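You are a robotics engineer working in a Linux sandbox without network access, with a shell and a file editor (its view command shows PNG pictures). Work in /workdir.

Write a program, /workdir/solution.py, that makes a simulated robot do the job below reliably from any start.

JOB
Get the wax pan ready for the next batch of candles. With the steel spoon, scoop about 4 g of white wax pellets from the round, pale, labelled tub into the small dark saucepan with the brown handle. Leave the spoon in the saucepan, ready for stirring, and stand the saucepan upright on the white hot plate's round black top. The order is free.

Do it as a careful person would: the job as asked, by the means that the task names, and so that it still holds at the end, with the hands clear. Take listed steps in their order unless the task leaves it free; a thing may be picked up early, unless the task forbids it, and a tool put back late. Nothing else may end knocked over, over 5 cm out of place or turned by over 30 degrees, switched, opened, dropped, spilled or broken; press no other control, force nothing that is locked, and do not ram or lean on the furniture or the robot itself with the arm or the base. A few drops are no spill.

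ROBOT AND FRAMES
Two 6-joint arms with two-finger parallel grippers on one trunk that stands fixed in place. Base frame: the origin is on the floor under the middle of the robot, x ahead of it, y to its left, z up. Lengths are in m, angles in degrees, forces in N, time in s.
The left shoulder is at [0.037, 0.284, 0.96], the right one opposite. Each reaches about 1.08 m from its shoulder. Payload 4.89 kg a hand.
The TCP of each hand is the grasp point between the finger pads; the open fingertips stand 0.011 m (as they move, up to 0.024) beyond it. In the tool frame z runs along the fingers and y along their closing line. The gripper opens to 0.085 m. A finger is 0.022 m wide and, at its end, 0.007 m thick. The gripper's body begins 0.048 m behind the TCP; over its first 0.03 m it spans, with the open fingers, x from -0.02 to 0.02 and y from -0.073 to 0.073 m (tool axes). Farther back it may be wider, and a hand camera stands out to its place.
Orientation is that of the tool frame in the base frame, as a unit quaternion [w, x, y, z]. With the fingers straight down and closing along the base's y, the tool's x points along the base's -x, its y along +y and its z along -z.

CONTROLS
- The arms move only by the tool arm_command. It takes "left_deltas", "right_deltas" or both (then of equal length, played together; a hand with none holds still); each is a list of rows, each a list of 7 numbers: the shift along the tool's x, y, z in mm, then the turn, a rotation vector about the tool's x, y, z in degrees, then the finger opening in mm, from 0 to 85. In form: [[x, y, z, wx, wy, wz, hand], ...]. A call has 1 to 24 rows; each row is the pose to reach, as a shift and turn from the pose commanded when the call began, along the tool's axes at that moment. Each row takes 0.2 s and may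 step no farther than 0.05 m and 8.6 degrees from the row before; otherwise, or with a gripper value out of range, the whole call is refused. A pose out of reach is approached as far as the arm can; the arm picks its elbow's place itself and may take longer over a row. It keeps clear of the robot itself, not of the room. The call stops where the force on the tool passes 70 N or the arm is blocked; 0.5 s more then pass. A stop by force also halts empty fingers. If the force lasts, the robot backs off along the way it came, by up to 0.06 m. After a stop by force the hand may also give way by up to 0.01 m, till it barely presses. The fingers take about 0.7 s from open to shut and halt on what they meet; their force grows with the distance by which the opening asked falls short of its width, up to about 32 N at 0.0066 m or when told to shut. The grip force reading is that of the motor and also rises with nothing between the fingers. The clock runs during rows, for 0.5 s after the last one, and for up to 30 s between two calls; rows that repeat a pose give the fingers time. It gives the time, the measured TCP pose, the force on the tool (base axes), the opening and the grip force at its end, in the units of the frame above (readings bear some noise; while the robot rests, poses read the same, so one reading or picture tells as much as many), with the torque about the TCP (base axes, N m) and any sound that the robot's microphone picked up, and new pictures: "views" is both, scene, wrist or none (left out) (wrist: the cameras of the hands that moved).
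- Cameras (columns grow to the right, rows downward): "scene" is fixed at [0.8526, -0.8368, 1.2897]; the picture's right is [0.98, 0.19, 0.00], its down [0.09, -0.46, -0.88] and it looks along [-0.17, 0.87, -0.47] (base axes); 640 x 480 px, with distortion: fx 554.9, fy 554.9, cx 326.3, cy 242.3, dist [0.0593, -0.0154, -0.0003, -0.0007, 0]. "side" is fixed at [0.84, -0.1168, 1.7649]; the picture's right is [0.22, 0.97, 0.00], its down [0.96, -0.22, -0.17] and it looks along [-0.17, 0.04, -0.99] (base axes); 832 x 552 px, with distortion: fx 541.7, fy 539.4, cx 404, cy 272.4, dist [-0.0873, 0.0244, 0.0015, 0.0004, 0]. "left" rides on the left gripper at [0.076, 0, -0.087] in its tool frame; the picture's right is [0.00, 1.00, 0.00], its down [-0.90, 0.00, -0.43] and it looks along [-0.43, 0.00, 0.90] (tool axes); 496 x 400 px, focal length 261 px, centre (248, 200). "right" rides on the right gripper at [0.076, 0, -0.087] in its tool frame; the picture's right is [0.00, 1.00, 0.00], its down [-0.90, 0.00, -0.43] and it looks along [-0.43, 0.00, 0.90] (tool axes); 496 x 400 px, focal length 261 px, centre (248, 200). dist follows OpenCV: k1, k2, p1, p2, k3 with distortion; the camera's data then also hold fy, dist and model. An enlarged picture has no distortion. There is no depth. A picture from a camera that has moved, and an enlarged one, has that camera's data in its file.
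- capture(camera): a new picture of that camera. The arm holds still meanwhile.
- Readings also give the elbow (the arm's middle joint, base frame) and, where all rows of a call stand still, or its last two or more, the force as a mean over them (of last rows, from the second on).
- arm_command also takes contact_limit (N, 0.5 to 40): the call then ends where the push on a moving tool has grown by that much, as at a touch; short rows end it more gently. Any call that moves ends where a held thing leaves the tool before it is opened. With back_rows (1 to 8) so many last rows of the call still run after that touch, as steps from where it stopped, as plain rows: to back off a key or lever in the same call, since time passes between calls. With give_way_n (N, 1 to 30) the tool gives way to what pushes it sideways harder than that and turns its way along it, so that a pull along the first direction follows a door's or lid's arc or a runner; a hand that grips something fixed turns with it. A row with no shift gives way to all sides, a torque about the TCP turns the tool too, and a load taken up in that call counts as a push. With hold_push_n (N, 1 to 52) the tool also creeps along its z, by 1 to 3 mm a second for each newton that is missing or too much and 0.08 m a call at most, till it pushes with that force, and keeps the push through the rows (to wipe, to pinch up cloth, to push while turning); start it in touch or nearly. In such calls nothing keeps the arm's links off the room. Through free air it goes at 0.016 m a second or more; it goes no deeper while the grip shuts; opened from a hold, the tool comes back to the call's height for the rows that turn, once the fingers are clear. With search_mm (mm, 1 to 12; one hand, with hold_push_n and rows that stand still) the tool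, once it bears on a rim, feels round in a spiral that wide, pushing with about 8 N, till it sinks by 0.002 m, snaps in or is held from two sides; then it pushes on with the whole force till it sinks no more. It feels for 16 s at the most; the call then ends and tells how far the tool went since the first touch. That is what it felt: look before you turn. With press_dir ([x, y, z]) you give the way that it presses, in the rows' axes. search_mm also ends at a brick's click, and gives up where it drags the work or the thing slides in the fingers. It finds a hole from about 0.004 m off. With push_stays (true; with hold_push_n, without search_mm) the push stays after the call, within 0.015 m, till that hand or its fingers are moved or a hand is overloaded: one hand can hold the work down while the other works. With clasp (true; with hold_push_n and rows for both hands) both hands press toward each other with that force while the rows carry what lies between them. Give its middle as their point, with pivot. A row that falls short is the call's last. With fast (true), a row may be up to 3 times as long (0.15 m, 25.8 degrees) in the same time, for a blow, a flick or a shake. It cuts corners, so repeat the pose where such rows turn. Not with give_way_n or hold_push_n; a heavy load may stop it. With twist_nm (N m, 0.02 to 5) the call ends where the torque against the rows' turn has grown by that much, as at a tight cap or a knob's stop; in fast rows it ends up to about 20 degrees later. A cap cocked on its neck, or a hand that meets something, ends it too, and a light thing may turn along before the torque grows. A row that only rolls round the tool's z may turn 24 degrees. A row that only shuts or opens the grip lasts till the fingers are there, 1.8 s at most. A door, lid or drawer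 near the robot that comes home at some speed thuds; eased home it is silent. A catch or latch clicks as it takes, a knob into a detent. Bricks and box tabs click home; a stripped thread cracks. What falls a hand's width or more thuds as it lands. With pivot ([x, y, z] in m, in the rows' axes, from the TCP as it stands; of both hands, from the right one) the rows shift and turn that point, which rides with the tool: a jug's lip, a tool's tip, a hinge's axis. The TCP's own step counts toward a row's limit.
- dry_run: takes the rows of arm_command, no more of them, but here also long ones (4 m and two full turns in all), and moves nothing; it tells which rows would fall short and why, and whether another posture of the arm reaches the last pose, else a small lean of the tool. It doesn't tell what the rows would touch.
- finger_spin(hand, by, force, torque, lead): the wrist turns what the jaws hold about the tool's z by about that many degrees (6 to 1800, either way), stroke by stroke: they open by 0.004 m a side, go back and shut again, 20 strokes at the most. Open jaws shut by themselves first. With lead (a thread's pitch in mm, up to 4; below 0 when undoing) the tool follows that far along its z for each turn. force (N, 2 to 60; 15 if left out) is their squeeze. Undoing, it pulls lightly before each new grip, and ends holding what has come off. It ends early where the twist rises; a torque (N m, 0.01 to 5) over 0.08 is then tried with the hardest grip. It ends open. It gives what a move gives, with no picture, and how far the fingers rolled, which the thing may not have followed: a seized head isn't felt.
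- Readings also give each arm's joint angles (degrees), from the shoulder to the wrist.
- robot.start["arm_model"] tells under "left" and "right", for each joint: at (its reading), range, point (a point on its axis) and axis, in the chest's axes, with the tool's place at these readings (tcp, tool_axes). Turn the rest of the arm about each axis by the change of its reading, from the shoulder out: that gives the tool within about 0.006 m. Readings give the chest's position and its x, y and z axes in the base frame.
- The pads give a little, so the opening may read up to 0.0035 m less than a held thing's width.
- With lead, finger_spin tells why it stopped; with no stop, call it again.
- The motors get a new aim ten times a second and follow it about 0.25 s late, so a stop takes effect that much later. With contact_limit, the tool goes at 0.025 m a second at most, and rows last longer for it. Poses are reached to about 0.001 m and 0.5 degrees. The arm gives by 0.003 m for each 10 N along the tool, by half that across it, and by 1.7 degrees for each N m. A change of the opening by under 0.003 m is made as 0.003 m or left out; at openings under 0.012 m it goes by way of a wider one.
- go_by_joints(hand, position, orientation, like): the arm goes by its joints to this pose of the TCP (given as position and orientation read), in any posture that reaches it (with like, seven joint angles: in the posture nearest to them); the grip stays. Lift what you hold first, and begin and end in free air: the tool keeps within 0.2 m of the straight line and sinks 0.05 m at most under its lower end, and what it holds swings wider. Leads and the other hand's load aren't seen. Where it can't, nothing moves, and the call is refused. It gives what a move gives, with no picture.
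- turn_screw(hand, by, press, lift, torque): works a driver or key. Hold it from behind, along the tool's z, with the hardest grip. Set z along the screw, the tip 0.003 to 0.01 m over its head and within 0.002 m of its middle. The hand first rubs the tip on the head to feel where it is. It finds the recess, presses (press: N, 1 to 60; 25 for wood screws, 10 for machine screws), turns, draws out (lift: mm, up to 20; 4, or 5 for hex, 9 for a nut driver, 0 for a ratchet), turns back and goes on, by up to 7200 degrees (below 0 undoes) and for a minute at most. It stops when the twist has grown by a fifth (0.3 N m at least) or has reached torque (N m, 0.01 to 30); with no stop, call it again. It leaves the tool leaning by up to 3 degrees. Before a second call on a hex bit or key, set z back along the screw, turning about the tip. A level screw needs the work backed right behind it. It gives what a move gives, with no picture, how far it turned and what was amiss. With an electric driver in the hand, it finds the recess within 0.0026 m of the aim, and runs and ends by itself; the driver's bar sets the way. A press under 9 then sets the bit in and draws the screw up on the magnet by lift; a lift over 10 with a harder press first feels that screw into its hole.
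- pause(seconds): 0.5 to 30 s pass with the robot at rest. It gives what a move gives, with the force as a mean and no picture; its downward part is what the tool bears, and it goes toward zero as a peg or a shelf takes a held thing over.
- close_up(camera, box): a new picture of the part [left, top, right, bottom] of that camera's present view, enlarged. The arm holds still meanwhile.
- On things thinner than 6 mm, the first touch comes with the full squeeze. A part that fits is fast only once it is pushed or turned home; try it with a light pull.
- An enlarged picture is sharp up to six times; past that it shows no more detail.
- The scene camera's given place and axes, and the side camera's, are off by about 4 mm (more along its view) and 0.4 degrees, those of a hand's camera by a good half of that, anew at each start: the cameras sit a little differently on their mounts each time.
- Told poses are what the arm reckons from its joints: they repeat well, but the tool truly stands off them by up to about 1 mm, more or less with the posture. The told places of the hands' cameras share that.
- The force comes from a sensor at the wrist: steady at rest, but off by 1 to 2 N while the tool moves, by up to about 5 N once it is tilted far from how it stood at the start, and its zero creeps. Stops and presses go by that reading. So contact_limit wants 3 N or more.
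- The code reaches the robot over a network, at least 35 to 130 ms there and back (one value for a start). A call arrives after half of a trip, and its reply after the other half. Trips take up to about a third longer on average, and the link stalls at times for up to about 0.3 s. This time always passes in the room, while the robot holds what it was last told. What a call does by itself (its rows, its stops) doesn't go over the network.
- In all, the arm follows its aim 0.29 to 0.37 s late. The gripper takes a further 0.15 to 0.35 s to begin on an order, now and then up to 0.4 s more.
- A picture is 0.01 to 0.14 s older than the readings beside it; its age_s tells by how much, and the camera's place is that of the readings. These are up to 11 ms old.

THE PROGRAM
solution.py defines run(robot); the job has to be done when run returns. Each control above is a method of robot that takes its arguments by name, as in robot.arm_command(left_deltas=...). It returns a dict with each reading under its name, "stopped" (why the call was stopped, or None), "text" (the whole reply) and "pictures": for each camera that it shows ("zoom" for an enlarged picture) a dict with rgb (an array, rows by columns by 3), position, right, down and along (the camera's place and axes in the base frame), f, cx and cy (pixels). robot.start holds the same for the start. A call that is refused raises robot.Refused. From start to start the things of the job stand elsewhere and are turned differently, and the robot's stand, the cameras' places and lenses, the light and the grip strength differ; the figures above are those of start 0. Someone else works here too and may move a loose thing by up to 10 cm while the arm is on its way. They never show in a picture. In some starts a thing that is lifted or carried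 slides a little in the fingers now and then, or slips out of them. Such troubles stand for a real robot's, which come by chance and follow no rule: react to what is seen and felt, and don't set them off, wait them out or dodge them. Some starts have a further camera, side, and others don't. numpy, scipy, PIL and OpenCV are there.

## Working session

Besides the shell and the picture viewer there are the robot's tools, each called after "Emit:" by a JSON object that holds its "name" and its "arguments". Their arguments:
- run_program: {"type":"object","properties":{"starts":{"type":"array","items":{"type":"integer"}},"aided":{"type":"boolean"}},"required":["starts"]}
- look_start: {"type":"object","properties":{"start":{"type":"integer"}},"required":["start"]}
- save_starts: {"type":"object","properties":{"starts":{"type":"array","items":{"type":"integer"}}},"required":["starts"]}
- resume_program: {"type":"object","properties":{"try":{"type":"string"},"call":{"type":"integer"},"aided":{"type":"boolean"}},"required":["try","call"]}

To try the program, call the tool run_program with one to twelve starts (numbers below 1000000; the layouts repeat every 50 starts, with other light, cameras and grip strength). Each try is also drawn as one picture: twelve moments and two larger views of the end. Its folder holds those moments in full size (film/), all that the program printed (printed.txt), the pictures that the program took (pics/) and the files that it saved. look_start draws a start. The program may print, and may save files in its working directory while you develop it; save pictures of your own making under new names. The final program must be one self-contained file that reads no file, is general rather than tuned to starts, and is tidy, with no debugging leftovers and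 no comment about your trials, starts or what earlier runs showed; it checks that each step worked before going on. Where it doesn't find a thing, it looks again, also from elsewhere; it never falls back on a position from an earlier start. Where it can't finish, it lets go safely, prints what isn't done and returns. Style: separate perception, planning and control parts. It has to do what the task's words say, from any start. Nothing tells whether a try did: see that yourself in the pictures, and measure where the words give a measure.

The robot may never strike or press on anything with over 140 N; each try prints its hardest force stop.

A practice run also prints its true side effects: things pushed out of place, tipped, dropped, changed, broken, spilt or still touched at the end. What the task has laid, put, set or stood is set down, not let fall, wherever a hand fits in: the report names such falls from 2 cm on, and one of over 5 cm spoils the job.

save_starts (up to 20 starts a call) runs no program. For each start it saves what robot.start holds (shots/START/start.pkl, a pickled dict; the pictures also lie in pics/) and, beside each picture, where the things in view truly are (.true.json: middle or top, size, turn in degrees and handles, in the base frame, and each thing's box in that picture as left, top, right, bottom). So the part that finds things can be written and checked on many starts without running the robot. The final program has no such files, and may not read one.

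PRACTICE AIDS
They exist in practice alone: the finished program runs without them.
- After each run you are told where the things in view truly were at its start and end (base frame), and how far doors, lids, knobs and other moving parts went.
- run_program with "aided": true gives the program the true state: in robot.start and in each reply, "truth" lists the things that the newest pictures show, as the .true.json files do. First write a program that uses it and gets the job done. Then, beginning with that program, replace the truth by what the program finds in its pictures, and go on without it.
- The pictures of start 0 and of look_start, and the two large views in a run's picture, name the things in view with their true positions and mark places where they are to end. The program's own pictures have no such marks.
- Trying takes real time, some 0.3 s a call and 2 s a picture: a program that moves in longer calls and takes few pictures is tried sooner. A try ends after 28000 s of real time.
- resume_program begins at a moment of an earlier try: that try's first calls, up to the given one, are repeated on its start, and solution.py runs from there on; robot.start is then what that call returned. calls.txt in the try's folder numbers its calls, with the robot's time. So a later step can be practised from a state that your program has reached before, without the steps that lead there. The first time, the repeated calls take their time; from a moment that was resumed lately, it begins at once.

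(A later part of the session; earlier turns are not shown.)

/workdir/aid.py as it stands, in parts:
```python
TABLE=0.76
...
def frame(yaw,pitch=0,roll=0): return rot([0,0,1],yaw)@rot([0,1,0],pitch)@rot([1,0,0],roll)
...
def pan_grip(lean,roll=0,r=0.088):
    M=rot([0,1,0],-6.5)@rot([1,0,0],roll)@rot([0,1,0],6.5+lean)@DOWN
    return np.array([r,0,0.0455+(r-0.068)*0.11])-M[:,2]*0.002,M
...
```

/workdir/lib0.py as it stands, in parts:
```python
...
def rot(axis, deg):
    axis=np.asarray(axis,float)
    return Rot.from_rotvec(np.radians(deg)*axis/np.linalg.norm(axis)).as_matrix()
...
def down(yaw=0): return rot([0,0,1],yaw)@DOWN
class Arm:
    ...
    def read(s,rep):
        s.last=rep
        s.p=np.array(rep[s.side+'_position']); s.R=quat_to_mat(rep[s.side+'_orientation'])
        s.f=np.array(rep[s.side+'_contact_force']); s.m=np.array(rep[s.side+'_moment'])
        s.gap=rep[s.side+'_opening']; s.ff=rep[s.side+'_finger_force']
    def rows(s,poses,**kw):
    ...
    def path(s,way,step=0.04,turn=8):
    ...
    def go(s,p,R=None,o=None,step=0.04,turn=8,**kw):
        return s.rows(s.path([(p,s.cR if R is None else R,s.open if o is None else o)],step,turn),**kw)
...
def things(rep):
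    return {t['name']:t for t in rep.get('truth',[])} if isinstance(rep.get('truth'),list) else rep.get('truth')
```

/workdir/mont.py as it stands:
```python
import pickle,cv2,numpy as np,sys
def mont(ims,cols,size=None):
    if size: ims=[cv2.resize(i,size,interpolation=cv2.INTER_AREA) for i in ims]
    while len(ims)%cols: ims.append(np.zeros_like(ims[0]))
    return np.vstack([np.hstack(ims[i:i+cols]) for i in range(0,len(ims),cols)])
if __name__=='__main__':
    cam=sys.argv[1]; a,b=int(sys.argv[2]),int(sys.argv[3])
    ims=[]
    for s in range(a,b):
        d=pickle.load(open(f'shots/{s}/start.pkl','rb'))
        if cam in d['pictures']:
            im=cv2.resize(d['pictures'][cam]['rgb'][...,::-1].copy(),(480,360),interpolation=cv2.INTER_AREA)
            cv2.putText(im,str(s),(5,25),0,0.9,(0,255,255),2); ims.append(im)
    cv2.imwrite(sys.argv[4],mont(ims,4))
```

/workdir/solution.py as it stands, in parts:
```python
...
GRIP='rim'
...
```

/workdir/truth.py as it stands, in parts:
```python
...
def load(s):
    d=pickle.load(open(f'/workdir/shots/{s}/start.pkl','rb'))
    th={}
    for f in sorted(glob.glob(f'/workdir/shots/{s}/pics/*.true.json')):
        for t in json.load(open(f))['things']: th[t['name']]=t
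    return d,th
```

```bash
cd /workdir; cat lib0.py; echo ------; cat kin.py; echo ------; cat aid.py; echo ------; cat p1.py; echo -----; cat truth.py geo.py m.py
```

```text
import numpy as np, cv2, pickle
from scipy.spatial.transform import Rotation as Rot, Slerp

def quat_to_mat(q):
    return Rot.from_quat([q[1], q[2], q[3], q[0]]).as_matrix()
def mat_to_quat(m):
    x,y,z,w = Rot.from_matrix(m).as_quat(); return [w,x,y,z]
def rot(axis, deg):
    axis=np.asarray(axis,float)
    return Rot.from_rotvec(np.radians(deg)*axis/np.linalg.norm(axis)).as_matrix()
DOWN=np.diag([-1.,1.,-1.])
def down(yaw=0): return rot([0,0,1],yaw)@DOWN
class Arm:
    def __init__(s,robot,side):
        s.r=robot; s.side=side; s.last=robot.start; s.read(robot.start); s.open=min(85,robot.start[side+'_opening']*1000)
        s.cp,s.cR=s.p.copy(),s.R.copy()
    def read(s,rep):
        s.last=rep
        s.p=np.array(rep[s.side+'_position']); s.R=quat_to_mat(rep[s.side+'_orientation'])
        s.f=np.array(rep[s.side+'_contact_force']); s.m=np.array(rep[s.side+'_moment'])
        s.gap=rep[s.side+'_opening']; s.ff=rep[s.side+'_finger_force']
    def rows(s,poses,**kw):
        rep=None
        for i in range(0,len(poses),24):
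            ch=poses[i:i+24]
            rows=[[*map(float,s.cR.T@(p-s.cp)*1000),*map(float,np.degrees(Rot.from_matrix(s.cR.T@R).as_rotvec())),float(o)] for p,R,o in ch]
            rep=s.r.arm_command(**{s.side+'_deltas':rows},**kw)
            s.read(rep); s.open=ch[-1][2]
            off=np.linalg.norm(s.p-ch[-1][0]); ang=np.degrees(Rot.from_matrix(ch[-1][1].T@s.R).magnitude())
            if rep['stopped'] or off>0.006 or ang>3:
                print('stopped:',str(rep['stopped'])[:60],round(off,4),round(ang,1),[l for l in rep['text'].split('\n') if not l.startswith(('left_','right','chest','clock','stopped'))][:1] if not rep['stopped'] else '')
                s.cp,s.cR=s.p.copy(),s.R.copy(); return rep
            s.cp,s.cR=ch[-1][0].copy(),ch[-1][1].copy()
        return rep
    def path(s,way,step=0.04,turn=8):
        out=[];p0,R0=s.cp,s.cR
        for p,R,o in way:
            p=np.asarray(p,float)
            rv=Rot.from_matrix(R0.T@R).as_rotvec()
            n=max(1,int(np.ceil(max(np.linalg.norm(p-p0)/step,np.degrees(np.linalg.norm(rv))/turn))))
            for k in range(1,n+1):
                out.append((p0+(p-p0)*k/n,R0@Rot.from_rotvec(rv*k/n).as_matrix(),o))
            p0,R0=p,R
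        return out
    def go(s,p,R=None,o=None,step=0.04,turn=8,**kw):
        return s.rows(s.path([(p,s.cR if R is None else R,s.open if o is None else o)],step,turn),**kw)
    def show(s,tag=''):
        print(tag,'p',s.p.round(4),'err',((s.p-s.cp)*1000).round(1),round(np.degrees(Rot.from_matrix(s.cR.T@s.R).magnitude()),2),'f',s.f,'m',s.m,'gap',s.gap,'j',np.round(s.last[s.side+'_joint angles']).astype(int).tolist())
def things(rep):
    return {t['name']:t for t in rep.get('truth',[])} if isinstance(rep.get('truth'),list) else rep.get('truth')
------

class Kin:
    """Forward and inverse kinematics from robot.start['arm_model'] (six live joints)."""
    def __init__(s,start,side):
        m=start['arm_model'][side]
        s.live=[i for i,a in enumerate(m['axis']) if np.linalg.norm(a)>0.5]
        C=np.array(start['chest axes'],float).T; o=np.array(start['chest position'],float)
        s.q0=np.radians([m['at'][i] for i in s.live])
        s.lim=np.radians([m['range'][i] for i in s.live])
        s.pt=np.array([o+C@m['point'][i] for i in s.live])
        s.ax=np.array([C@m['axis'][i] for i in s.live]); s.ax/=np.linalg.norm(s.ax,axis=1)[:,None]
        s.tcp=o+C@m['tcp']; s.R=Rot.from_matrix(C@np.array(m['tool_axes']).T).as_matrix()
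        s.K=[np.array([[0,-a[2],a[1]],[a[2],0,-a[0]],[-a[1],a[0],0]]) for a in s.ax]
        s.K2=[k@k for k in s.K]
    def fk(s,q):
        R=np.eye(3);t=np.zeros(3);pts=np.empty((6,3));axs=np.empty((6,3))
        for i,d in enumerate(q-s.q0):
            pts[i]=R@s.pt[i]+t; axs[i]=R@s.ax[i]
            R=R@(np.eye(3)+np.sin(d)*s.K[i]+(1-np.cos(d))*s.K2[i]); t=pts[i]-R@s.pt[i]
        return R@s.tcp+t,R@s.R,pts,axs
    def ik(s,p,R,q):
        q=np.array(q,float)
        for _ in range(40):
            p1,R1,pts,axs=s.fk(q)
            e=np.r_[p-p1,0.3*Rot.from_matrix(R@R1.T).as_rotvec()]
            if np.linalg.norm(e)<2e-4: return q
            J=np.vstack([np.cross(axs,p1-pts).T,0.3*axs.T])
            dq=J.T@np.linalg.solve(J@J.T+1e-5*np.eye(6),e)
            q=q+dq*min(1,0.3/np.abs(dq).max())
        return None
    def follow(s,poses,q):
        out=[]
        for p,R,*_ in poses:
            q=s.ik(p,R,q)
            if q is None: return None
            out.append(q)
        return np.array(out)
    def joints(s,rep,side): return np.radians([rep[side+'_joint angles'][i] for i in s.live])
------

TABLE=0.76
def zoom(robot,cam,pic,P,half):
    d=P-pic['position']; u=pic['cx']+pic['f']*(d@pic['right'])/(d@pic['along']); v=pic['cy']+pic['f']*(d@pic['down'])/(d@pic['along'])
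    H,W=pic['rgb'].shape[:2]; hv=half*H/W
    u=np.clip(u,half,W-half); v=np.clip(v,hv,H-hv)
    return robot.close_up(camera=cam,box=[int(u-half),int(v-hv),int(u+half),int(v+hv)])
def frame(yaw,pitch=0,roll=0): return rot([0,0,1],yaw)@rot([0,1,0],pitch)@rot([1,0,0],roll)
LEAN=32
# tool in the spoon frame (origin bowl centre, x to the tip, z bowl normal)
G_R=rot([0,1,0],-LEAN)@np.diag([1.,-1.,-1.])
def spoon_grip(s=-0.098,depth=0.0065):
    zc=-0.0032+(s+0.098)*0.14
    corner=np.array([s-0.005,0,zc-depth])
    return corner+G_R@np.array([0.011,0,-0.0235])
G_P=spoon_grip()
TIP=np.array([0.0255,0,0])
def tool_for(P,S,ref=np.zeros(3)):
    return np.asarray(P)+S@(G_P-ref),S@G_R
def pick_spoon(robot,R,T):
    sp=T['steel spoon']; yaw=sp['yaw']+180
    S=frame(yaw,0,-13.5); B=np.r_[np.array(sp['centre'][:2])+0.060*S[:2,0],TABLE+0.0115]
    p,M=tool_for(B,S)
    R.go(p+[0,0,0.10],M,30,views='wrist'); R.show('above')
    R.go(p+[0,0,0.02],M,26); R.show('near')
    R.go(p+[0,0,-0.004],M,26,step=0.002,contact_limit=3.5); R.show('touch'); print('plan',p)
    pz=R.p.copy(); pz[:2]=p[:2]
    R.go(pz+[0,0,0.0010],M,26,views='wrist'); R.show('backed')
    R.rows([(R.cp,R.cR,0)]*3,views='wrist'); R.show('shut')
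    R.go(R.cp+[0,0,0.02],step=0.01); R.show('lift')
    r=R.go(R.cp+[-0.02,0,0.10],views='both'); R.show('lift')
    return r
def pan_grip(lean,roll=0,r=0.088):
    M=rot([0,1,0],-6.5)@rot([1,0,0],roll)@rot([0,1,0],6.5+lean)@DOWN
    return np.array([r,0,0.0455+(r-0.068)*0.11])-M[:,2]*0.002,M
def rim_grip(az,lean,depth):
    # closing line radial at azimuth az (pan frame); lean about it
    M=rot([1,0,0],lean)@down(90)
    corner=0.0235*np.cos(np.radians(lean))+0.011*abs(np.sin(np.radians(lean)))
    p=np.array([0.0475,0,0.0548-depth+corner]); p[1]=-M[1,2]*0.016
    return frame(az)@p,frame(az)@M
------
def run(robot):
    log=[]
    def P(*a): log.append(' '.join(map(str,a)))
    try: body(robot,P)
    finally: open('log.txt','w').write('\n'.join(log)+'\n')
def body(robot,P):
    T=things(robot.start)
    L=Arm(robot,'left'); R=Arm(robot,'right'); L.show=R.show=lambda *a:None
    t=T['wax pan']; pan=np.array(t['centre']); py=t['yaw']; pan[:2]-=0.0575*frame(py)[:2,0]; pan[2]=TABLE
    gp,gM=rim_grip(45,-30,0.015) if GRIP=='rim' else pan_grip(58,0,0.084)
    op=25 if GRIP=='rim' else 45
    def hold(c,yaw,o=0): return (np.asarray(c)+frame(yaw)@gp,frame(yaw)@gM,o)
    def rel(A,name,tag):
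        t=things(A.last).get(name)
        if t: P(tag,A.last['clock'],(A.R.T@(np.array(t['centre'])-A.p)*1000).round().astype(int),'tilt',t['tilt'],'foot',t['foot_top_z'][0],'gap',A.gap,A.ff,A.last['stopped'] or '')
        else: P(tag,'unseen',A.gap,A.last['stopped'])
    R.go([0.55,-0.35,1.1])
    L.rows(L.path([(np.array([0.62,0.2,1.0]),down(0),op),hold(pan+[0,0,0.12],py,op)]))
    p,M,_=hold(pan,py)
    L.rows(L.path([(p-M[:,2]*0.05,M,op)],step=0.02),views='wrist')
    t=things(L.last)['wax pan']; pan2=np.array(t['centre']); py=t['yaw']; pan2[:2]-=0.0575*frame(py)[:2,0]; pan2[2]=TABLE
    P('moved',(pan2-pan).round(3)); pan=pan2
    p,M,_=hold(pan,py)
    L.rows(L.path([(p-M[:,2]*0.05,M,op),(p,M,op)],step=0.02))
    L.rows([(L.cp,L.cR,0)]*2,views='wrist'); rel(L,'wax pan','shut')
    for dz,dx in ((0.015,0),(0.09,0),(0.09,-0.08),(0.09,0.08),(0.09,0),(0.012,0)):
        L.rows(L.path([hold(pan+[dx,0,dz],py)],step=0.008),views='wrist'); rel(L,'wax pan',dz)
        if L.gap<0.002: break
    else: L.rows(L.path([hold(pan,py)],step=0.004))
    L.rows([(L.cp,L.cR,op)]*2)
    L.go(L.cp-L.cR[:,2]*0.05); L.go(L.cp+[0,0,0.08]); L.go([0.6,0.35,1.08],down(0))
    T=things(robot.capture(camera='side'))
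    pick_spoon(robot,R,T); rel(R,'steel spoon','spoon')
    c=R.cp.copy()
    for d in ([-0.15,0,0.03],[-0.15,0.1,0.05],[-0.1,-0.1,0.03],[0,0,0]):
        R.go(c+d,step=0.01,views='wrist'); rel(R,'steel spoon','spoon')
-----
import pickle,json,glob,os
def load(s):
    d=pickle.load(open(f'/workdir/shots/{s}/start.pkl','rb'))
    th={}
    for f in sorted(glob.glob(f'/workdir/shots/{s}/pics/*.true.json')):
        for t in json.load(open(f))['things']: th[t['name']]=t
    return d,th
import json,cv2,numpy as np
def loadpic(f):
    c=json.load(open(f[:-4]+'.json')); c={k:(np.array(v) if isinstance(v,list) else v) for k,v in c.items()}
    c['rgb']=cv2.imread(f)[...,::-1].copy(); return c
def proj(c,P):
    d=np.asarray(P,float)-c['position']; z=d@c['along']; x=d@c['right']/z; y=d@c['down']/z
    if 'dist' in c:
        k1,k2,p1,p2,k3=c['dist']; r2=x*x+y*y; g=1+k1*r2+k2*r2**2+k3*r2**3
        x,y=x*g+2*p1*x*y+p2*(r2+2*x*x),y*g+p1*(r2+2*y*y)+2*p2*x*y
    return np.stack([c['cx']+c['f']*x,c['cy']+c.get('fy',c['f'])*y],-1)
def ortho(c,o,ex,ey,w,h,res):
    u=(np.arange(int(w/res))+.5)*res-w/2; v=(np.arange(int(h/res))+.5)*res-h/2
    P=np.asarray(o)+u[None,:,None]*np.asarray(ex)+v[:,None,None]*np.asarray(ey)
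    m=proj(c,P).astype(np.float32)-0.5
    return cv2.remap(c['rgb'],m[...,0],m[...,1],cv2.INTER_CUBIC)[...,::-1].copy()
def grid(im,res,step=0.01):
    h,w=im.shape[:2]; n=step/res
    for i in range(-40,41):
        x=int(w/2+i*n); y=int(h/2+i*n)
        for j in range(-40,41):
            cv2.circle(im,(x,int(h/2+j*n)),1,(0,0,255),-1)
        cv2.putText(im,str(int(round(i*step*1000))),(x-8,10),0,0.35,(255,0,0),1); cv2.putText(im,str(int(round(i*step*1000))),(0,y+3),0,0.35,(255,0,0),1)
    return im
import sys,cv2,numpy as np
from mont import mont
# usage: m.py out cols w h files...
out,cols,w,h=sys.argv[1],int(sys.argv[2]),int(sys.argv[3]),int(sys.argv[4])
ims=[]
for f in sys.argv[5:]:
    im=cv2.imread(f); s=min(w/im.shape[1],h/im.shape[0]); im=cv2.resize(im,None,fx=s,fy=s,interpolation=cv2.INTER_AREA if s<1 else cv2.INTER_CUBIC)
    c=np.zeros((h,w,3),np.uint8); c[:im.shape[0],:im.shape[1]]=im[:h,:w]
    p=f.split('/'); cv2.putText(c,(p[1][:14]+' ' if len(p)>2 else '')+p[-1][:-4],(3,14),0,0.45,(0,255,255),1); ims.append(c)
cv2.imwrite(out,mont(ims,cols))
```

```bash
cd /workdir; ls runs/016_start3 runs/016_start3/pics runs/016_start3/film; cat runs/016_start3/calls.txt | cut -c1-200; cat runs/016_start3/printed.txt; echo; cat runs/016_start10/calls.txt | cut -c1-200 | tail -14; cat runs/016_start10/printed.txt
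```

```text
runs/016_start3:
calls.txt
film
film.png
log.txt
pics
printed.txt
solution.py

runs/016_start3/film:
00_0s.png
01_7s.png
02_12s.png
03_18s.png
04_25s.png
05_31s.png
06_38s.png
07_46s.png
08_51s.png
09_58s.png
10_67s.png
11_67s.png

runs/016_start3/pics:
000_left.json
000_left.png
000_right.json
000_right.png
000_scene.json
000_scene.png
000_side.json
000_side.png
004_left.json
004_left.png
006_left.json
006_left.png
007_left.json
007_left.png
009_left.json
009_left.png
010_left.json
010_left.png
012_left.json
012_left.png
013_left.json
013_left.png
015_left.json
015_left.png
023_side.json
023_side.png
024_right.json
024_right.png
028_right.json
028_right.png
029_right.json
029_right.png
031_right.json
031_right.png
031_scene.json
031_scene.png
032_right.json
032_right.png
033_right.json
033_right.png
035_right.json
035_right.png
036_right.json
036_right.png
1 1.1 s arm_command
2 6.6 s arm_command
3 8.3 s arm_command
4 9.8 s arm_command
5 11.3 s arm_command
6 12.4 s arm_command
7 15.1 s arm_command
8 17.8 s arm_command
9 22.5 s arm_command
10 25.2 s arm_command
11 27.9 s arm_command
12 29.4 s arm_command
13 31.3 s arm_command
14 32.4 s arm_command
15 33.5 s arm_command
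16 38.2 s arm_command
17 38.2 s capture
18 41.4 s arm_command
19 43.1 s arm_command
20 46.0 s arm_command
21 46.9 s arm_command
22 48.8 s arm_command
23 50.1 s arm_command
24 51.4 s arm_command
25 55.3 s arm_command
26 58.2 s arm_command
27 63.1 s arm_command
28 66.8 s arm_command

15 33.2 s arm_command
16 37.0 s arm_command
17 37.2 s capture
18 40.3 s arm_command
19 41.5 s arm_command
20 43.9 s arm_command
21 44.9 s arm_command
22 46.8 s arm_command
23 48.1 s arm_command
24 49.5 s arm_command
25 53.5 s arm_command
26 56.4 s arm_command
27 61.4 s arm_command
28 65.2 s arm_command
```

View /workdir/start0/pics/000_side.png

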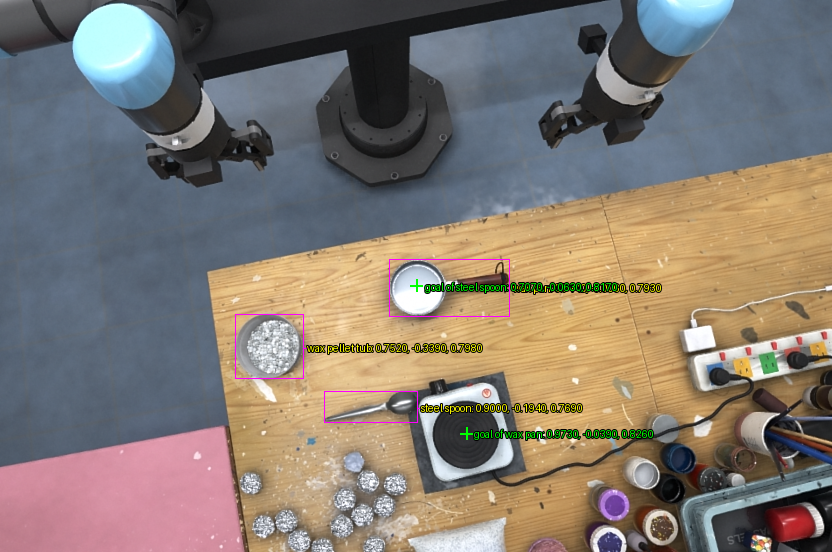

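```bash
cd /workdir; ls runs/016_start10/pics | grep right.png; python m.py tmp/m.png 4 420 340 runs/016_start3/pics/0{24,28,29,31}_right.png $(ls runs/016_start10/pics/0*_right.png | sed -n 2,5p) $(ls runs/016_start9/pics/0*_right.png | sed -n 2,5p)
```

```text
000_right.png
024_right.png
028_right.png
029_right.png
031_right.png
032_right.png
033_right.png
035_right.png
036_right.png
```

View /workdir/tmp/m.png

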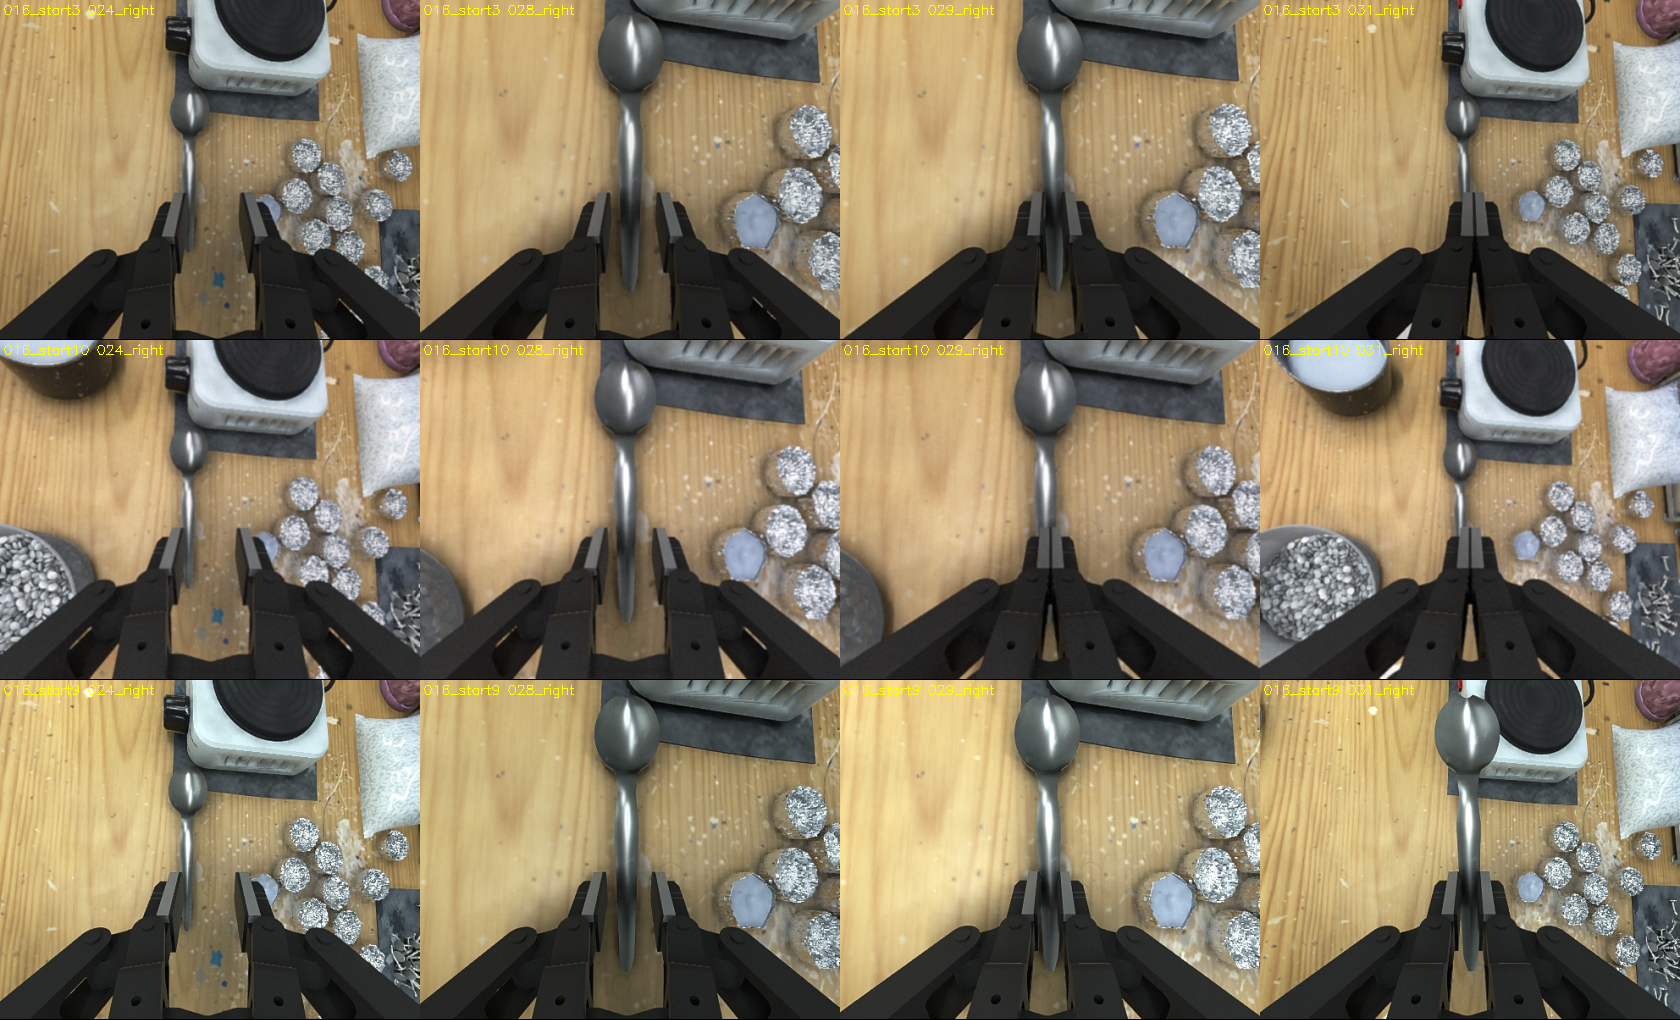

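```bash
cd /workdir; python -c "
import json,glob
for s in (3,10,9,7,8,11,13,14):
    for f in sorted(glob.glob(f'runs/016_start{s}/pics/0*_right.json'))[2:4]:
        c=json.load(open(f)); print(s,f[-14:],[round(x,4) for x in c['position']],[round(x,3) for x in c['along']])
"; cat shots/0/pics/000_side.true.json | head -60; python -c "
from truth import load
import numpy as np
for s in range(40):
    d,t=load(s); print(s,{k:(v.get('centre',v.get('top')),v.get('yaw')) for k,v in t.items()})
" | cut -c1-330 | head -3
```

```text
3 028_right.json [0.8345, -0.1999, 0.9016] [0.234, 0.095, -0.968]
3 029_right.json [0.8347, -0.1997, 0.9016] [0.235, 0.093, -0.968]
10 028_right.json [0.8574, -0.184, 0.9074] [0.237, 0.111, -0.965]
10 029_right.json [0.8575, -0.1839, 0.9073] [0.237, 0.111, -0.965]
9 028_right.json [0.833, -0.2676, 0.902] [0.238, 0.098, -0.966]
9 029_right.json [0.833, -0.2677, 0.9021] [0.238, 0.098, -0.966]
7 029_right.json [0.887, -0.115, 0.9009] [0.228, 0.124, -0.966]
7 030_right.json [0.8868, -0.1142, 0.9008] [0.23, 0.116, -0.966]
8 028_right.json [0.8912, -0.0488, 0.9015] [0.228, 0.132, -0.965]
8 029_right.json [0.8911, -0.0487, 0.9015] [0.228, 0.132, -0.965]
11 028_right.json [0.8328, -0.1858, 0.9014] [0.236, 0.104, -0.966]
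11 029_right.json [0.8328, -0.1858, 0.9015] [0.236, 0.104, -0.966]
13 028_right.json [0.7939, -0.2404, 0.9017] [0.244, 0.099, -0.965]
13 029_right.json [0.7933, -0.2408, 0.9017] [0.245, 0.096, -0.965]
14 028_right.json [0.865, -0.2428, 0.9023] [0.242, 0.088, -0.966]
14 029_right.json [0.8651, -0.2428, 0.9023] [0.242, 0.088, -0.966]
{"time_s": 0.0, "things": [{"name": "steel spoon", "centre": [0.9, -0.194, 0.769], "size": [0.172, 0.041, 0.017], "yaw": -91.0, "tilt": 14, "foot_top_z": [0.755, 0.783], "box": [324, 391, 417, 422]}, {"name": "wax pellet tub", "centre": [0.752, -0.339, 0.798], "size": [0.112, 0.109, 0.075], "yaw": -12.0, "tilt": 0, "foot_top_z": [0.76, 0.835], "box": [235, 314, 303, 378]}, {"name": "wax pan", "centre": [0.714, -0.006, 0.793], "size": [0.213, 0.098, 0.066], "yaw": 83.0, "tilt": 0, "foot_top_z": [0.76, 0.826], "handles": [[0.72, 0.05, 0.811]], "box": [389, 259, 509, 316]}, {"name": "hot plate ring", "top": [0.973, -0.039, 0.826], "size": [0.11, 0.11], "yaw": -91.0}]}0 {'steel spoon': ([0.9, -0.194, 0.769], -91.0), 'wax pellet tub': ([0.752, -0.339, 0.798], -12.0), 'wax pan': ([0.714, -0.006, 0.793], 83.0), 'hot plate ring': ([0.973, -0.039, 0.826], -91.0)}
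1 {'steel spoon': ([0.835, -0.109, 0.769], -89.0), 'wax pellet tub': ([0.767, -0.27, 0.798], -172.0), 'wax pan': ([0.635, 0.223, 0.793], 3.0), 'hot plate ring': ([0.905, 0.047, 0.826], -90.0)}
2 {'steel spoon': ([0.829, -0.201, 0.769], -96.0), 'wax pellet tub': ([0.702, -0.305, 0.798], -147.0), 'wax pan': ([0.64, -0.029, 0.793], -140.0), 'hot plate ring': ([0.916, -0.054, 0.826], -97.0)}
```

```bash
cd /workdir; cat > p1.py <<'EOF'
def run(robot):
    log=[]
    def P(*a): log.append(' '.join(map(str,a)))
    try: body(robot,P)
    finally: open('log.txt','w').write('\n'.join(log)+'\n')
def body(robot,P):
    T=things(robot.start)
    L=Arm(robot,'left'); R=Arm(robot,'right'); L.show=R.show=lambda *a:None
    t=T['wax pan']; pan=np.array(t['centre']); py=t['yaw']; pan[:2]-=0.0575*frame(py)[:2,0]; pan[2]=TABLE
    def hold(c,yaw,o=0): return (np.asarray(c)+frame(yaw)@gp,frame(yaw)@gM,o)
    def rel(A,name,tag):
        t=things(A.last).get(name)
        if t: P(tag,A.last['clock'],(A.R.T@(np.array(t['centre'])-A.p)*1000).round().astype(int),'tilt',t['tilt'],'yaw',t['yaw'],'z',t['centre'][2],'gap',A.gap,A.ff,A.m.round(2),A.last['stopped'] or '')
        else: P(tag,'unseen',A.gap,A.last['stopped'])
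    R.go([0.5,-0.4,1.1])
    # slide the pan round on the table
    gp,gM=pan_grip(0,0,0.10)
    py=py%360; goal=150
    if py>330: py-=360
    # camera toward the pan or away, by the wrist's range
    mid=(py+goal)/2
    if 90<mid%360<270: gM=gM@rot([0,0,1],180)
    L.rows(L.path([(np.array([0.62,0.2,1.0]),down(0),45),hold(pan+[0,0,0.12],py,45)]))
    L.rows(L.path([hold(pan,py,45)],step=0.02)); L.rows([(L.cp,L.cR,0)]*2,views='wrist'); rel(L,'wax pan','top')
    spot=np.array([T['hot plate ring']['top'][0]-0.23,max(pan[1],T['wax pellet tub']['centre'][1]+0.25),TABLE])
    n=int(max(abs(goal-py)/5,np.linalg.norm(spot-pan)/0.008))+1
    L.rows([hold(pan+(spot-pan)*k/n,py+(goal-py)*k/n) for k in range(1,n+1)],views='wrist'); rel(L,'wax pan','slid')
    L.rows([(L.cp,L.cR,45)]*2); L.go(L.cp+[0,0,0.12])
    L.go(L.cp,down(-30),views='wrist')
    t=things(L.last)['wax pan']; pan=np.array(t['centre']); py=t['yaw']; pan[:2]-=0.0575*frame(py)[:2,0]; pan[2]=TABLE
    P('off',(pan-spot).round(4),py)
    gp,gM=pan_grip(*GRIP); op=45
    if FLIP: gM=gM@rot([0,0,1],180)
    p,M,_=hold(pan,py)
    L.rows(L.path([(p+[0,0,0.08],M,op)],step=0.02))
    L.rows(L.path([(p,M,op)],step=0.02))
    L.rows([(L.cp,L.cR,0)]*2,views='both'); rel(L,'wax pan','shut')
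    for dz,dx in ((0.015,0),(0.09,0),(0.09,-0.08),(0.09,0.08),(0.09,0),(0.012,0)):
        L.rows(L.path([hold(pan+[dx,0,dz],py)],step=0.008),views='wrist'); rel(L,'wax pan',dz)
        if L.gap<0.002: break
    else: L.rows(L.path([hold(pan,py)],step=0.004))
    L.rows([(L.cp,L.cR,op)]*2)
    L.go(L.cp+[0,0,0.10])
EOF
python - <<'EOF'
exec(open('lib0.py').read()); exec(open('aid.py').read())
p,M=pan_grip(58,0,0.084); print(p,M.round(2))
from truth import load
for s in range(40):
    d,t=load(s); a=t['wax pan']; c=np.array(a['centre'][:2])-0.0575*frame(a['yaw'])[:2,0]
    print(s,'pan',c.round(2),a['yaw'],'tub',t['wax pellet tub']['centre'][:2],'plate',t['hot plate ring']['top'][:2],t['hot plate ring']['yaw'],'spoon',t['steel spoon']['centre'][:2])
EOF
```

```text
[0.0856961  0.         0.04831984] [[-0.53  0.   -0.85]
 [ 0.    1.    0.  ]
 [ 0.85  0.   -0.53]]
0 pan [ 0.71 -0.06] 83.0 tub [0.752, -0.339] plate [0.973, -0.039] -91.0 spoon [0.9, -0.194]
1 pan [0.58 0.22] 3.0 tub [0.767, -0.27] plate [0.905, 0.047] -90.0 spoon [0.835, -0.109]
2 pan [0.68 0.01] -140.0 tub [0.702, -0.305] plate [0.916, -0.054] -97.0 spoon [0.829, -0.201]
3 pan [0.67 0.1 ] 66.0 tub [0.612, -0.255] plate [0.946, -0.023] -94.0 spoon [0.866, -0.174]
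4 pan [0.65 0.28] 47.0 tub [0.608, -0.304] plate [0.897, 0.067] -86.0 spoon [0.837, -0.093]
5 pan [0.8  0.16] -177.0 tub [0.682, -0.035] plate [0.955, 0.095] -85.0 spoon [0.899, -0.067]
6 pan [0.71 0.26] -121.0 tub [0.633, -0.177] plate [0.919, 0.151] -84.0 spoon [0.866, -0.012]
7 pan [0.72 0.24] 76.0 tub [0.683, -0.024] plate [0.983, 0.072] -89.0 spoon [0.916, -0.086]
8 pan [0.75 0.03] 94.0 tub [0.714, -0.093] plate [0.977, 0.143] -86.0 spoon [0.92, -0.018]
9 pan [0.69 0.09] 88.0 tub [0.617, -0.095] plate [0.947, -0.092] -95.0 spoon [0.865, -0.242]
10 pan [ 0.76 -0.01] 113.0 tub [0.754, -0.236] plate [0.958, -0.001] -90.0 spoon [0.888, -0.157]
11 pan [ 0.68 -0.06] 69.0 tub [0.649, -0.227] plate [0.942, -0.006] -93.0 spoon [0.864, -0.159]
12 pan [0.77 0.17] -144.0 tub [0.689, -0.28] plate [0.987, -0.082] -96.0 spoon [0.901, -0.23]
13 pan [0.68 0.13] 60.0 tub [0.592, -0.25] plate [0.912, -0.066] -96.0 spoon [0.827, -0.215]
14 pan [0.75 0.19] 75.0 tub [0.705, -0.02] plate [0.985, -0.07] -96.0 spoon [0.899, -0.218]
15 pan [0.63 0.03] 53.0 tub [0.735, -0.28] plate [0.935, -0.081] -94.0 spoon [0.853, -0.231]
16 pan [0.65 0.06] -37.0 tub [0.669, -0.281] plate [0.978, -0.058] -95.0 spoon [0.895, -0.207]
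17 pan [0.59 0.1 ] 89.0 tub [0.759, -0.115] plate [0.928, 0.159] -85.0 spoon [0.873, -0.002]
18 pan [0.72 0.18] -115.0 tub [0.601, -0.256] plate [0.935, -0.126] -97.0 spoon [0.847, -0.272]
19 pan [0.69 0.19] -70.0 tub [0.734, -0.397] plate [0.974, -0.084] -96.0 spoon [0.888, -0.232]
20 pan [0.8  0.21] 144.0 tub [0.792, -0.2] plate [0.983, 0.105] -85.0 spoon [0.929, -0.057]
21 pan [ 0.67 -0.12] 82.0 tub [0.712, -0.356] plate [0.952, -0.003] -91.0 spoon [0.879, -0.157]
22 pan [0.65 0.26] 101.0 tub [0.697, -0.155] plate [0.953, 0.074] -86.0 spoon [0.893, -0.086]
23 pan [0.62 0.24] 18.0 tub [0.628, 0.04] plate [0.919, 0.024] -90.0 spoon [0.849, -0.132]
24 pan [0.79 0.17] -80.0 tub [0.723, -0.114] plate [0.96, 0.167] -84.0 spoon [0.907, 0.005]
25 pan [0.71 0.38] 140.0 tub [0.693, -0.157] plate [0.916, 0.179] -83.0 spoon [0.865, 0.016]
26 pan [0.66 0.09] -72.0 tub [0.708, -0.233] plate [0.987, 0.001] -89.0 spoon [0.919, -0.156]
27 pan [0.67 0.31] 79.0 tub [0.712, -0.247] plate [0.97, 0.099] -86.0 spoon [0.912, -0.061]
28 pan [0.7  0.05] 47.0 tub [0.782, -0.179] plate [0.966, 0.029] -92.0 spoon [0.89, -0.124]
29 pan [0.67 0.29] -51.0 tub [0.776, -0.056] plate [0.984, 0.133] -86.0 spoon [0.926, -0.028]
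30 pan [0.65 0.13] -94.0 tub [0.786, -0.131] plate [0.959, 0.094] -86.0 spoon [0.9, -0.066]
31 pan [0.71 0.23] 7.0 tub [0.803, -0.06] plate [0.988, 0.023] -89.0 spoon [0.92, -0.134]
32 pan [0.72 0.26] 32.0 tub [0.662, -0.211] plate [0.943, 0.085] -89.0 spoon [0.876, -0.072]
33 pan [0.71 0.06] -116.0 tub [0.796, -0.355] plate [0.971, -0.041] -94.0 spoon [0.891, -0.192]
34 pan [0.71 0.39] 94.0 tub [0.768, -0.073] plate [0.939, 0.127] -85.0 spoon [0.883, -0.034]
35 pan [0.71 0.03] -40.0 tub [0.73, -0.257] plate [0.994, 0.065] -90.0 spoon [0.925, -0.092]
36 pan [0.7  0.09] -64.0 tub [0.611, -0.303] plate [0.942, -0.079] -95.0 spoon [0.86, -0.229]
37 pan [0.6  0.02] -46.0 tub [0.645, -0.306] plate [0.91, 0.004] -92.0 spoon [0.836, -0.15]
38 pan [0.66 0.19] 30.0 tub [0.685, -0.136] plate [0.933, 0.111] -84.0 spoon [0.88, -0.051]
39 pan [0.73 0.27] -36.0 tub [0.648, -0.311] plate [0.987, -0.014] -95.0 spoon [0.903, -0.162]
```

```bash
cd /workdir; sed -i 's/py=py%360; goal=150/py=py%360; goal=GOAL/; s/if 90<mid%360<270: gM/if 110<mid%360<200: gM/' p1.py; (cat lib0.py aid.py; echo "GRIP=(58,0,0.084); FLIP=False; GOAL=110"; cat p1.py) > solution.py
```

```text
(no output)
```

Emit:
{"name": "run_program", "arguments": {"starts": [3,8,13,14], "aided": true}}

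```text
start 3: the program ran to its end; ended at 47 s after 20 calls; force stops 0; side effects: none; picture: runs/017_start3/film.png
truly, at the start (base frame, m): steel spoon middle [0.866, -0.174, 0.769], turned -93.0 degrees; wax pellet tub middle [0.612, -0.255, 0.798], turned -75.0 degrees; wax pan middle [0.698, 0.148, 0.793], turned 66.0 degrees; hot plate ring top [0.946, -0.023, 0.826], turned -94.0 degrees
truly, at the end (base frame, m): steel spoon middle [0.866, -0.174, 0.769], turned -93.0 degrees; wax pellet tub middle [0.612, -0.255, 0.798], turned -75.0 degrees; wax pan middle [0.695, 0.15, 0.793], turned 109.0 degrees; hot plate ring top [0.946, -0.023, 0.826], turned -94.0 degrees; hot plate knob middle [0.856, -0.046, 0.792], turned to 0.0 degrees (shut 0.0, open 240.0); hot plate middle [0.941, -0.02, 0.794], turned -91.0 degrees; square felt mat middle [0.949, -0.02, 0.761], its own corners [[0.863, 0.079, 0.761], [0.853, -0.108, 0.761], [1.035, -0.118, 0.761], [1.045, 0.069, 0.761]], 100% lying open; phone charger middle [0.895, 0.449, 0.771], turned -96.0 degrees; hot plate cord middle [1.038, 0.257, 0.798]; gel medium jar lid middle [1.035, 0.324, 0.792], turned -68.0 degrees; gel medium jar middle [1.035, 0.324, 0.777], turned -68.0 degrees; blue socket switch middle [0.944, 0.473, 0.791], turned to 13.0 degrees (shut -13.0, open 13.0); hot plate plug middle [0.977, 0.46, 0.794], turned -95.0 degrees; white paint jar middle [1.098, 0.261, 0.784], turned -127.0 degrees; lilac paint jar lid middle [1.126, 0.188, 0.817], turned -79.0 degrees
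truly, parts that move: hot plate knob turns from 0 (shut) to 240 (open) degrees: 0 at the start, 0 to 0 on the way, 0 at the end; blue socket switch turns from -13 (shut) to 13 (open) degrees: 13 at the start, 13 to 13 on the way, 13 at the end; second yellow socket switch turns from -13 (shut) to 13 (open) degrees: 13 at the start, 13 to 13 on the way, 13 at the end

start 8: the program ran to its end; ended at 50 s after 20 calls; force stops 0; side effects: none; picture: runs/017_start8/film.png
truly, at the start (base frame, m): steel spoon middle [0.92, -0.018, 0.769], turned -85.0 degrees; wax pellet tub middle [0.714, -0.093, 0.798], turned 94.0 degrees; wax pan middle [0.749, 0.092, 0.793], turned 94.0 degrees; hot plate ring top [0.977, 0.143, 0.826], turned -86.0 degrees
truly, at the end (base frame, m): steel spoon middle [0.92, -0.018, 0.769], turned -85.0 degrees; wax pellet tub middle [0.714, -0.093, 0.798], turned 94.0 degrees; wax pan middle [0.727, 0.212, 0.793], turned 110.0 degrees; hot plate ring top [0.977, 0.143, 0.826], turned -86.0 degrees; hot plate knob middle [0.892, 0.107, 0.792], turned to 0.0 degrees (shut 0.0, open 240.0); hot plate middle [0.972, 0.144, 0.794], turned -83.0 degrees; square felt mat middle [0.981, 0.146, 0.761], its own corners [[0.881, 0.232, 0.761], [0.897, 0.046, 0.761], [1.079, 0.061, 0.761], [1.063, 0.248, 0.761]], 100% lying open; hot plate cord middle [1.03, 0.432, 0.798]; gel medium jar lid middle [1.017, 0.499, 0.792], turned -60.0 degrees; phone charger middle [0.861, 0.602, 0.771], turned -88.0 degrees; gel medium jar middle [1.017, 0.499, 0.777], turned -60.0 degrees; foil mould middle [1.054, 0.012, 0.767], turned 149.0 degrees; wax-filled foil mould middle [1.007, -0.056, 0.767], turned 97.0 degrees; lilac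 paint jar lid middle [1.126, 0.376, 0.817], turned -71.0 degrees; white paint jar middle [1.089, 0.445, 0.784], turned -119.0 degrees; foil mould middle [1.042, -0.036, 0.767], turned 133.0 degrees
truly, parts that move: hot plate knob turns from 0 (shut) to 240 (open) degrees: 0 at the start, 0 to 0 on the way, 0 at the end; blue socket switch turns from -13 (shut) to 13 (open) degrees: 13 at the start, 13 to 13 on the way, 13 at the end

start 13: the program ran to its end; ended at 46 s after 20 calls; force stops 0; side effects: none; picture: runs/017_start13/film.png
truly, at the start (base frame, m): steel spoon middle [0.827, -0.215, 0.769], turned -95.0 degrees; wax pellet tub middle [0.592, -0.25, 0.798], turned 9.0 degrees; wax pan middle [0.713, 0.181, 0.793], turned 60.0 degrees; hot plate ring top [0.912, -0.066, 0.826], turned -96.0 degrees; hot plate knob middle [0.822, -0.086, 0.792], turned to 0.0 degrees (shut 0.0, open 240.0); wax-filled foil mould middle [0.906, -0.267, 0.767], turned 87.0 degrees; hot plate middle [0.907, -0.064, 0.794], turned -93.0 degrees; phone charger middle [0.877, 0.407, 0.771], turned -98.0 degrees
truly, at the end (base frame, m): steel spoon middle [0.827, -0.215, 0.769], turned -95.0 degrees; wax pellet tub middle [0.592, -0.25, 0.798], turned 9.0 degrees; wax pan middle [0.662, 0.185, 0.793], turned 110.0 degrees; hot plate ring top [0.912, -0.066, 0.826], turned -96.0 degrees; phone charger middle [0.877, 0.407, 0.771], turned -98.0 degrees; hot plate knob middle [0.822, -0.086, 0.792], turned to 0.0 degrees (shut 0.0, open 240.0); blue socket switch middle [0.927, 0.429, 0.791], turned to 13.0 degrees (shut -13.0, open 13.0); hot plate cord middle [1.014, 0.21, 0.798]; hot plate plug middle [0.959, 0.415, 0.794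], turned -97.0 degrees; gel medium jar lid middle [1.013, 0.278, 0.792], turned -70.0 degrees; gel medium jar middle [1.013, 0.278, 0.777], turned -70.0 degrees; hot plate middle [0.907, -0.064, 0.794], turned -93.0 degrees; square felt mat middle [0.916, -0.063, 0.761], its own corners [[0.832, 0.039, 0.761], [0.816, -0.148, 0.761], [0.998, -0.164, 0.761], [1.014, 0.023, 0.761]], 100% lying open; charger cable middle [0.855, 0.55, 0.763]
truly, parts that move: hot plate knob turns from 0 (shut) to 240 (open) degrees: 0 at the start, 0 to 0 on the way, 0 at the end; blue socket switch turns from -13 (shut) to 13 (open) degrees: 13 at the start, 13 to 13 on the way, 13 at the end

start 14: the program ran to its end; ended at 49 s after 20 calls; force stops 0; side effects: none; picture: runs/017_start14/film.png
truly, at the start (base frame, m): steel spoon middle [0.899, -0.218, 0.769], turned -96.0 degrees; wax pellet tub middle [0.705, -0.02, 0.798], turned 16.0 degrees; wax pan middle [0.767, 0.245, 0.793], turned 75.0 degrees; hot plate ring top [0.985, -0.07, 0.826], turned -96.0 degrees
truly, at the end (base frame, m): steel spoon middle [0.899, -0.218, 0.769], turned -96.0 degrees; wax pellet tub middle [0.705, -0.02, 0.798], turned 16.0 degrees; wax pan middle [0.737, 0.285, 0.793], turned 110.0 degrees; hot plate ring top [0.985, -0.07, 0.826], turned -96.0 degrees; phone charger middle [0.955, 0.403, 0.771], turned -98.0 degrees; blue socket switch middle [1.005, 0.424, 0.791], turned to 13.0 degrees (shut -13.0, open 13.0); hot plate plug middle [1.038, 0.41, 0.794], turned -97.0 degrees; charger cable middle [0.935, 0.546, 0.763]; second yellow socket switch middle [1.012, 0.476, 0.791], turned to 13.0 degrees (shut -13.0, open 13.0); green socket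 switch middle [1.019, 0.527, 0.791], turned to 13.0 degrees (shut -13.0, open 13.0); gel medium jar lid middle [1.09, 0.272, 0.792], turned -71.0 degrees; gel medium jar middle [1.09, 0.272, 0.777], turned -71.0 degrees; power strip middle [1.04, 0.511, 0.775], turned -97.0 degrees; hot plate cord middle [1.09, 0.204, 0.798]; hair dryer plug middle [1.058, 0.565, 0.794], turned -97.0 degrees; short black paintbrush middle [1.131, 0.437, 0.84], turned 69.0 degrees
truly, parts that move: blue socket switch turns from -13 (shut) to 13 (open) degrees: 13 at the start, 13 to 13 on the way, 13 at the end; second yellow socket switch turns from -13 (shut) to 13 (open) degrees: 13 at the start, 13 to 13 on the way, 13 at the end; green socket switch turns from -13 (shut) to 13 (open) degrees: 13 at the start, 13 to 13 on the way, 13 at the end
```

```bash
cd /workdir; for s in 3 8 13 14; do echo "== $s"; cat runs/017_start$s/log.txt; done
```

```text
== 3
top 8.2 [43  0 18] tilt 0 yaw 66.0 z 0.793 gap 0.0173 22.1 [-0.13 -0.01 -0.06] 
slid 10.7 [42  1 18] tilt 0 yaw 109.0 z 0.793 gap 0.0173 21.7 [ 0.07 -0.02 -0.03] 
off [-0.0023  0.0002  0.    ] 109.0
shut 25.7 [ 2  0 32] tilt 0 yaw 109.0 z 0.793 gap 0.0168 21.6 [ 0.17 -0.14  0.05] 
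0.015 26.9 [ 1  1 32] tilt 3 yaw 109.0 z 0.807 gap 0.0163 21.7 [ 0.29 -0.04  0.1 ] 
0.09 29.6 [ 1  0 32] tilt 2 yaw 109.0 z 0.882 gap 0.0168 21.3 [ 0.29 -0.01  0.06] 
0.09 32.3 [ 1  0 32] tilt 2 yaw 109.0 z 0.882 gap 0.0168 21.3 [0.26 0.02 0.02] 
0.09 37.0 [ 1  0 32] tilt 2 yaw 109.0 z 0.882 gap 0.0168 20.9 [0.3  0.   0.07] 
0.09 39.8 [ 1  0 32] tilt 2 yaw 109.0 z 0.882 gap 0.0168 21.5 [0.25 0.02 0.03] 
0.012 42.5 [ 1  0 32] tilt 2 yaw 109.0 z 0.804 gap 0.0168 21.4 [0.35 0.01 0.1 ] 
== 8
top 9.7 [43  0 18] tilt 0 yaw 94.0 z 0.793 gap 0.0175 35.6 [-0.11  0.1  -0.09] 
slid 13.6 [43  1 18] tilt 0 yaw 110.0 z 0.793 gap 0.0175 35.6 [0.03 0.01 0.02] 
off [-0.0003 -0.      0.    ] 110.0
shut 28.7 [ 2  0 32] tilt 0 yaw 110.0 z 0.793 gap 0.0163 35.9 [0.19 0.   0.18] 
0.015 29.8 [ 2  0 32] tilt 1 yaw 110.0 z 0.808 gap 0.0163 35.2 [ 0.28 -0.01  0.17] 
0.09 32.4 [-1  0 33] tilt 3 yaw 110.0 z 0.88 gap 0.0167 35.4 [ 0.29 -0.03  0.22] 
0.09 35.1 [-5  0 33] tilt 6 yaw 110.0 z 0.876 gap 0.0167 35.6 [0.35 0.07 0.1 ] 
0.09 39.8 [-5  0 33] tilt 6 yaw 110.0 z 0.876 gap 0.0167 35.7 [ 0.23 -0.05  0.17] 
0.09 42.5 [-5 -1 33] tilt 6 yaw 110.0 z 0.876 gap 0.0167 35.6 [0.37 0.08 0.06] 
0.012 45.2 [-4  0 33] tilt 4 yaw 110.0 z 0.801 gap 0.0167 36.0 [-0.07 -0.11  0.17] 
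== 13
top 8.0 [43  1 18] tilt 0 yaw 60.0 z 0.793 gap 0.0178 22.6 [0.05 0.01 0.05] 
slid 10.9 [43  0 18] tilt 0 yaw 110.0 z 0.793 gap 0.0178 23.1 [0.04 0.01 0.01] 
off [-0.0003 -0.0002  0.    ] 110.0
shut 25.5 [ 2  0 32] tilt 0 yaw 110.0 z 0.793 gap 0.0166 22.7 [-0.02  0.02  0.06] 
0.015 26.6 [ 0  0 32] tilt 3 yaw 110.0 z 0.805 gap 0.0166 23.2 [0.06 0.03 0.03] 
0.09 29.3 [-1  0 33] tilt 3 yaw 110.0 z 0.88 gap 0.0166 22.4 [0.03 0.04 0.02] 
0.09 31.9 [-1  0 33] tilt 3 yaw 110.0 z 0.88 gap 0.0166 23.0 [ 0.06  0.1  -0.06] 
0.09 36.6 [-1  0 33] tilt 3 yaw 110.0 z 0.88 gap 0.0166 22.2 [0.05 0.02 0.05] 
0.09 39.2 [-1  0 33] tilt 3 yaw 110.0 z 0.88 gap 0.0166 22.4 [0.08 0.03 0.06] 
0.012 41.9 [ 0  0 33] tilt 3 yaw 110.0 z 0.803 gap 0.0166 22.6 [0.21 0.06 0.07] 
== 14
top 9.2 [43  0 17] tilt 0 yaw 75.0 z 0.793 gap 0.0176 27.5 [-0.14 -0.01 -0.09] 
slid 11.6 [43 -1 18] tilt 0 yaw 110.0 z 0.793 gap 0.0176 27.9 [0.03 0.01 0.02] 
off [ 0.0007 -0.      0.    ] 110.0
shut 27.2 [ 2  0 32] tilt 0 yaw 110.0 z 0.793 gap 0.0167 27.3 [-0.45 -0.14 -0.07] 
0.015 28.4 [ 1  0 33] tilt 3 yaw 110.0 z 0.806 gap 0.0167 27.6 [-0.25 -0.07 -0.14] 
0.09 31.2 [ 0 -1 33] tilt 3 yaw 110.0 z 0.881 gap 0.0167 27.5 [-0.27 -0.11 -0.08] 
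0.09 34.1 [ 1  0 33] tilt 2 yaw 110.0 z 0.881 gap 0.0167 27.2 [-0.23 -0.07 -0.12] 
0.09 39.0 [ 1  0 33] tilt 2 yaw 110.0 z 0.882 gap 0.0167 27.9 [-0.25 -0.11 -0.08] 
0.09 41.8 [ 0  0 33] tilt 2 yaw 110.0 z 0.881 gap 0.0167 27.5 [-0.27 -0.07 -0.15] 
0.012 44.6 [ 1  0 32] tilt 2 yaw 110.0 z 0.803 gap 0.0167 28.0 [-0.18 -0.07 -0.11] 
```

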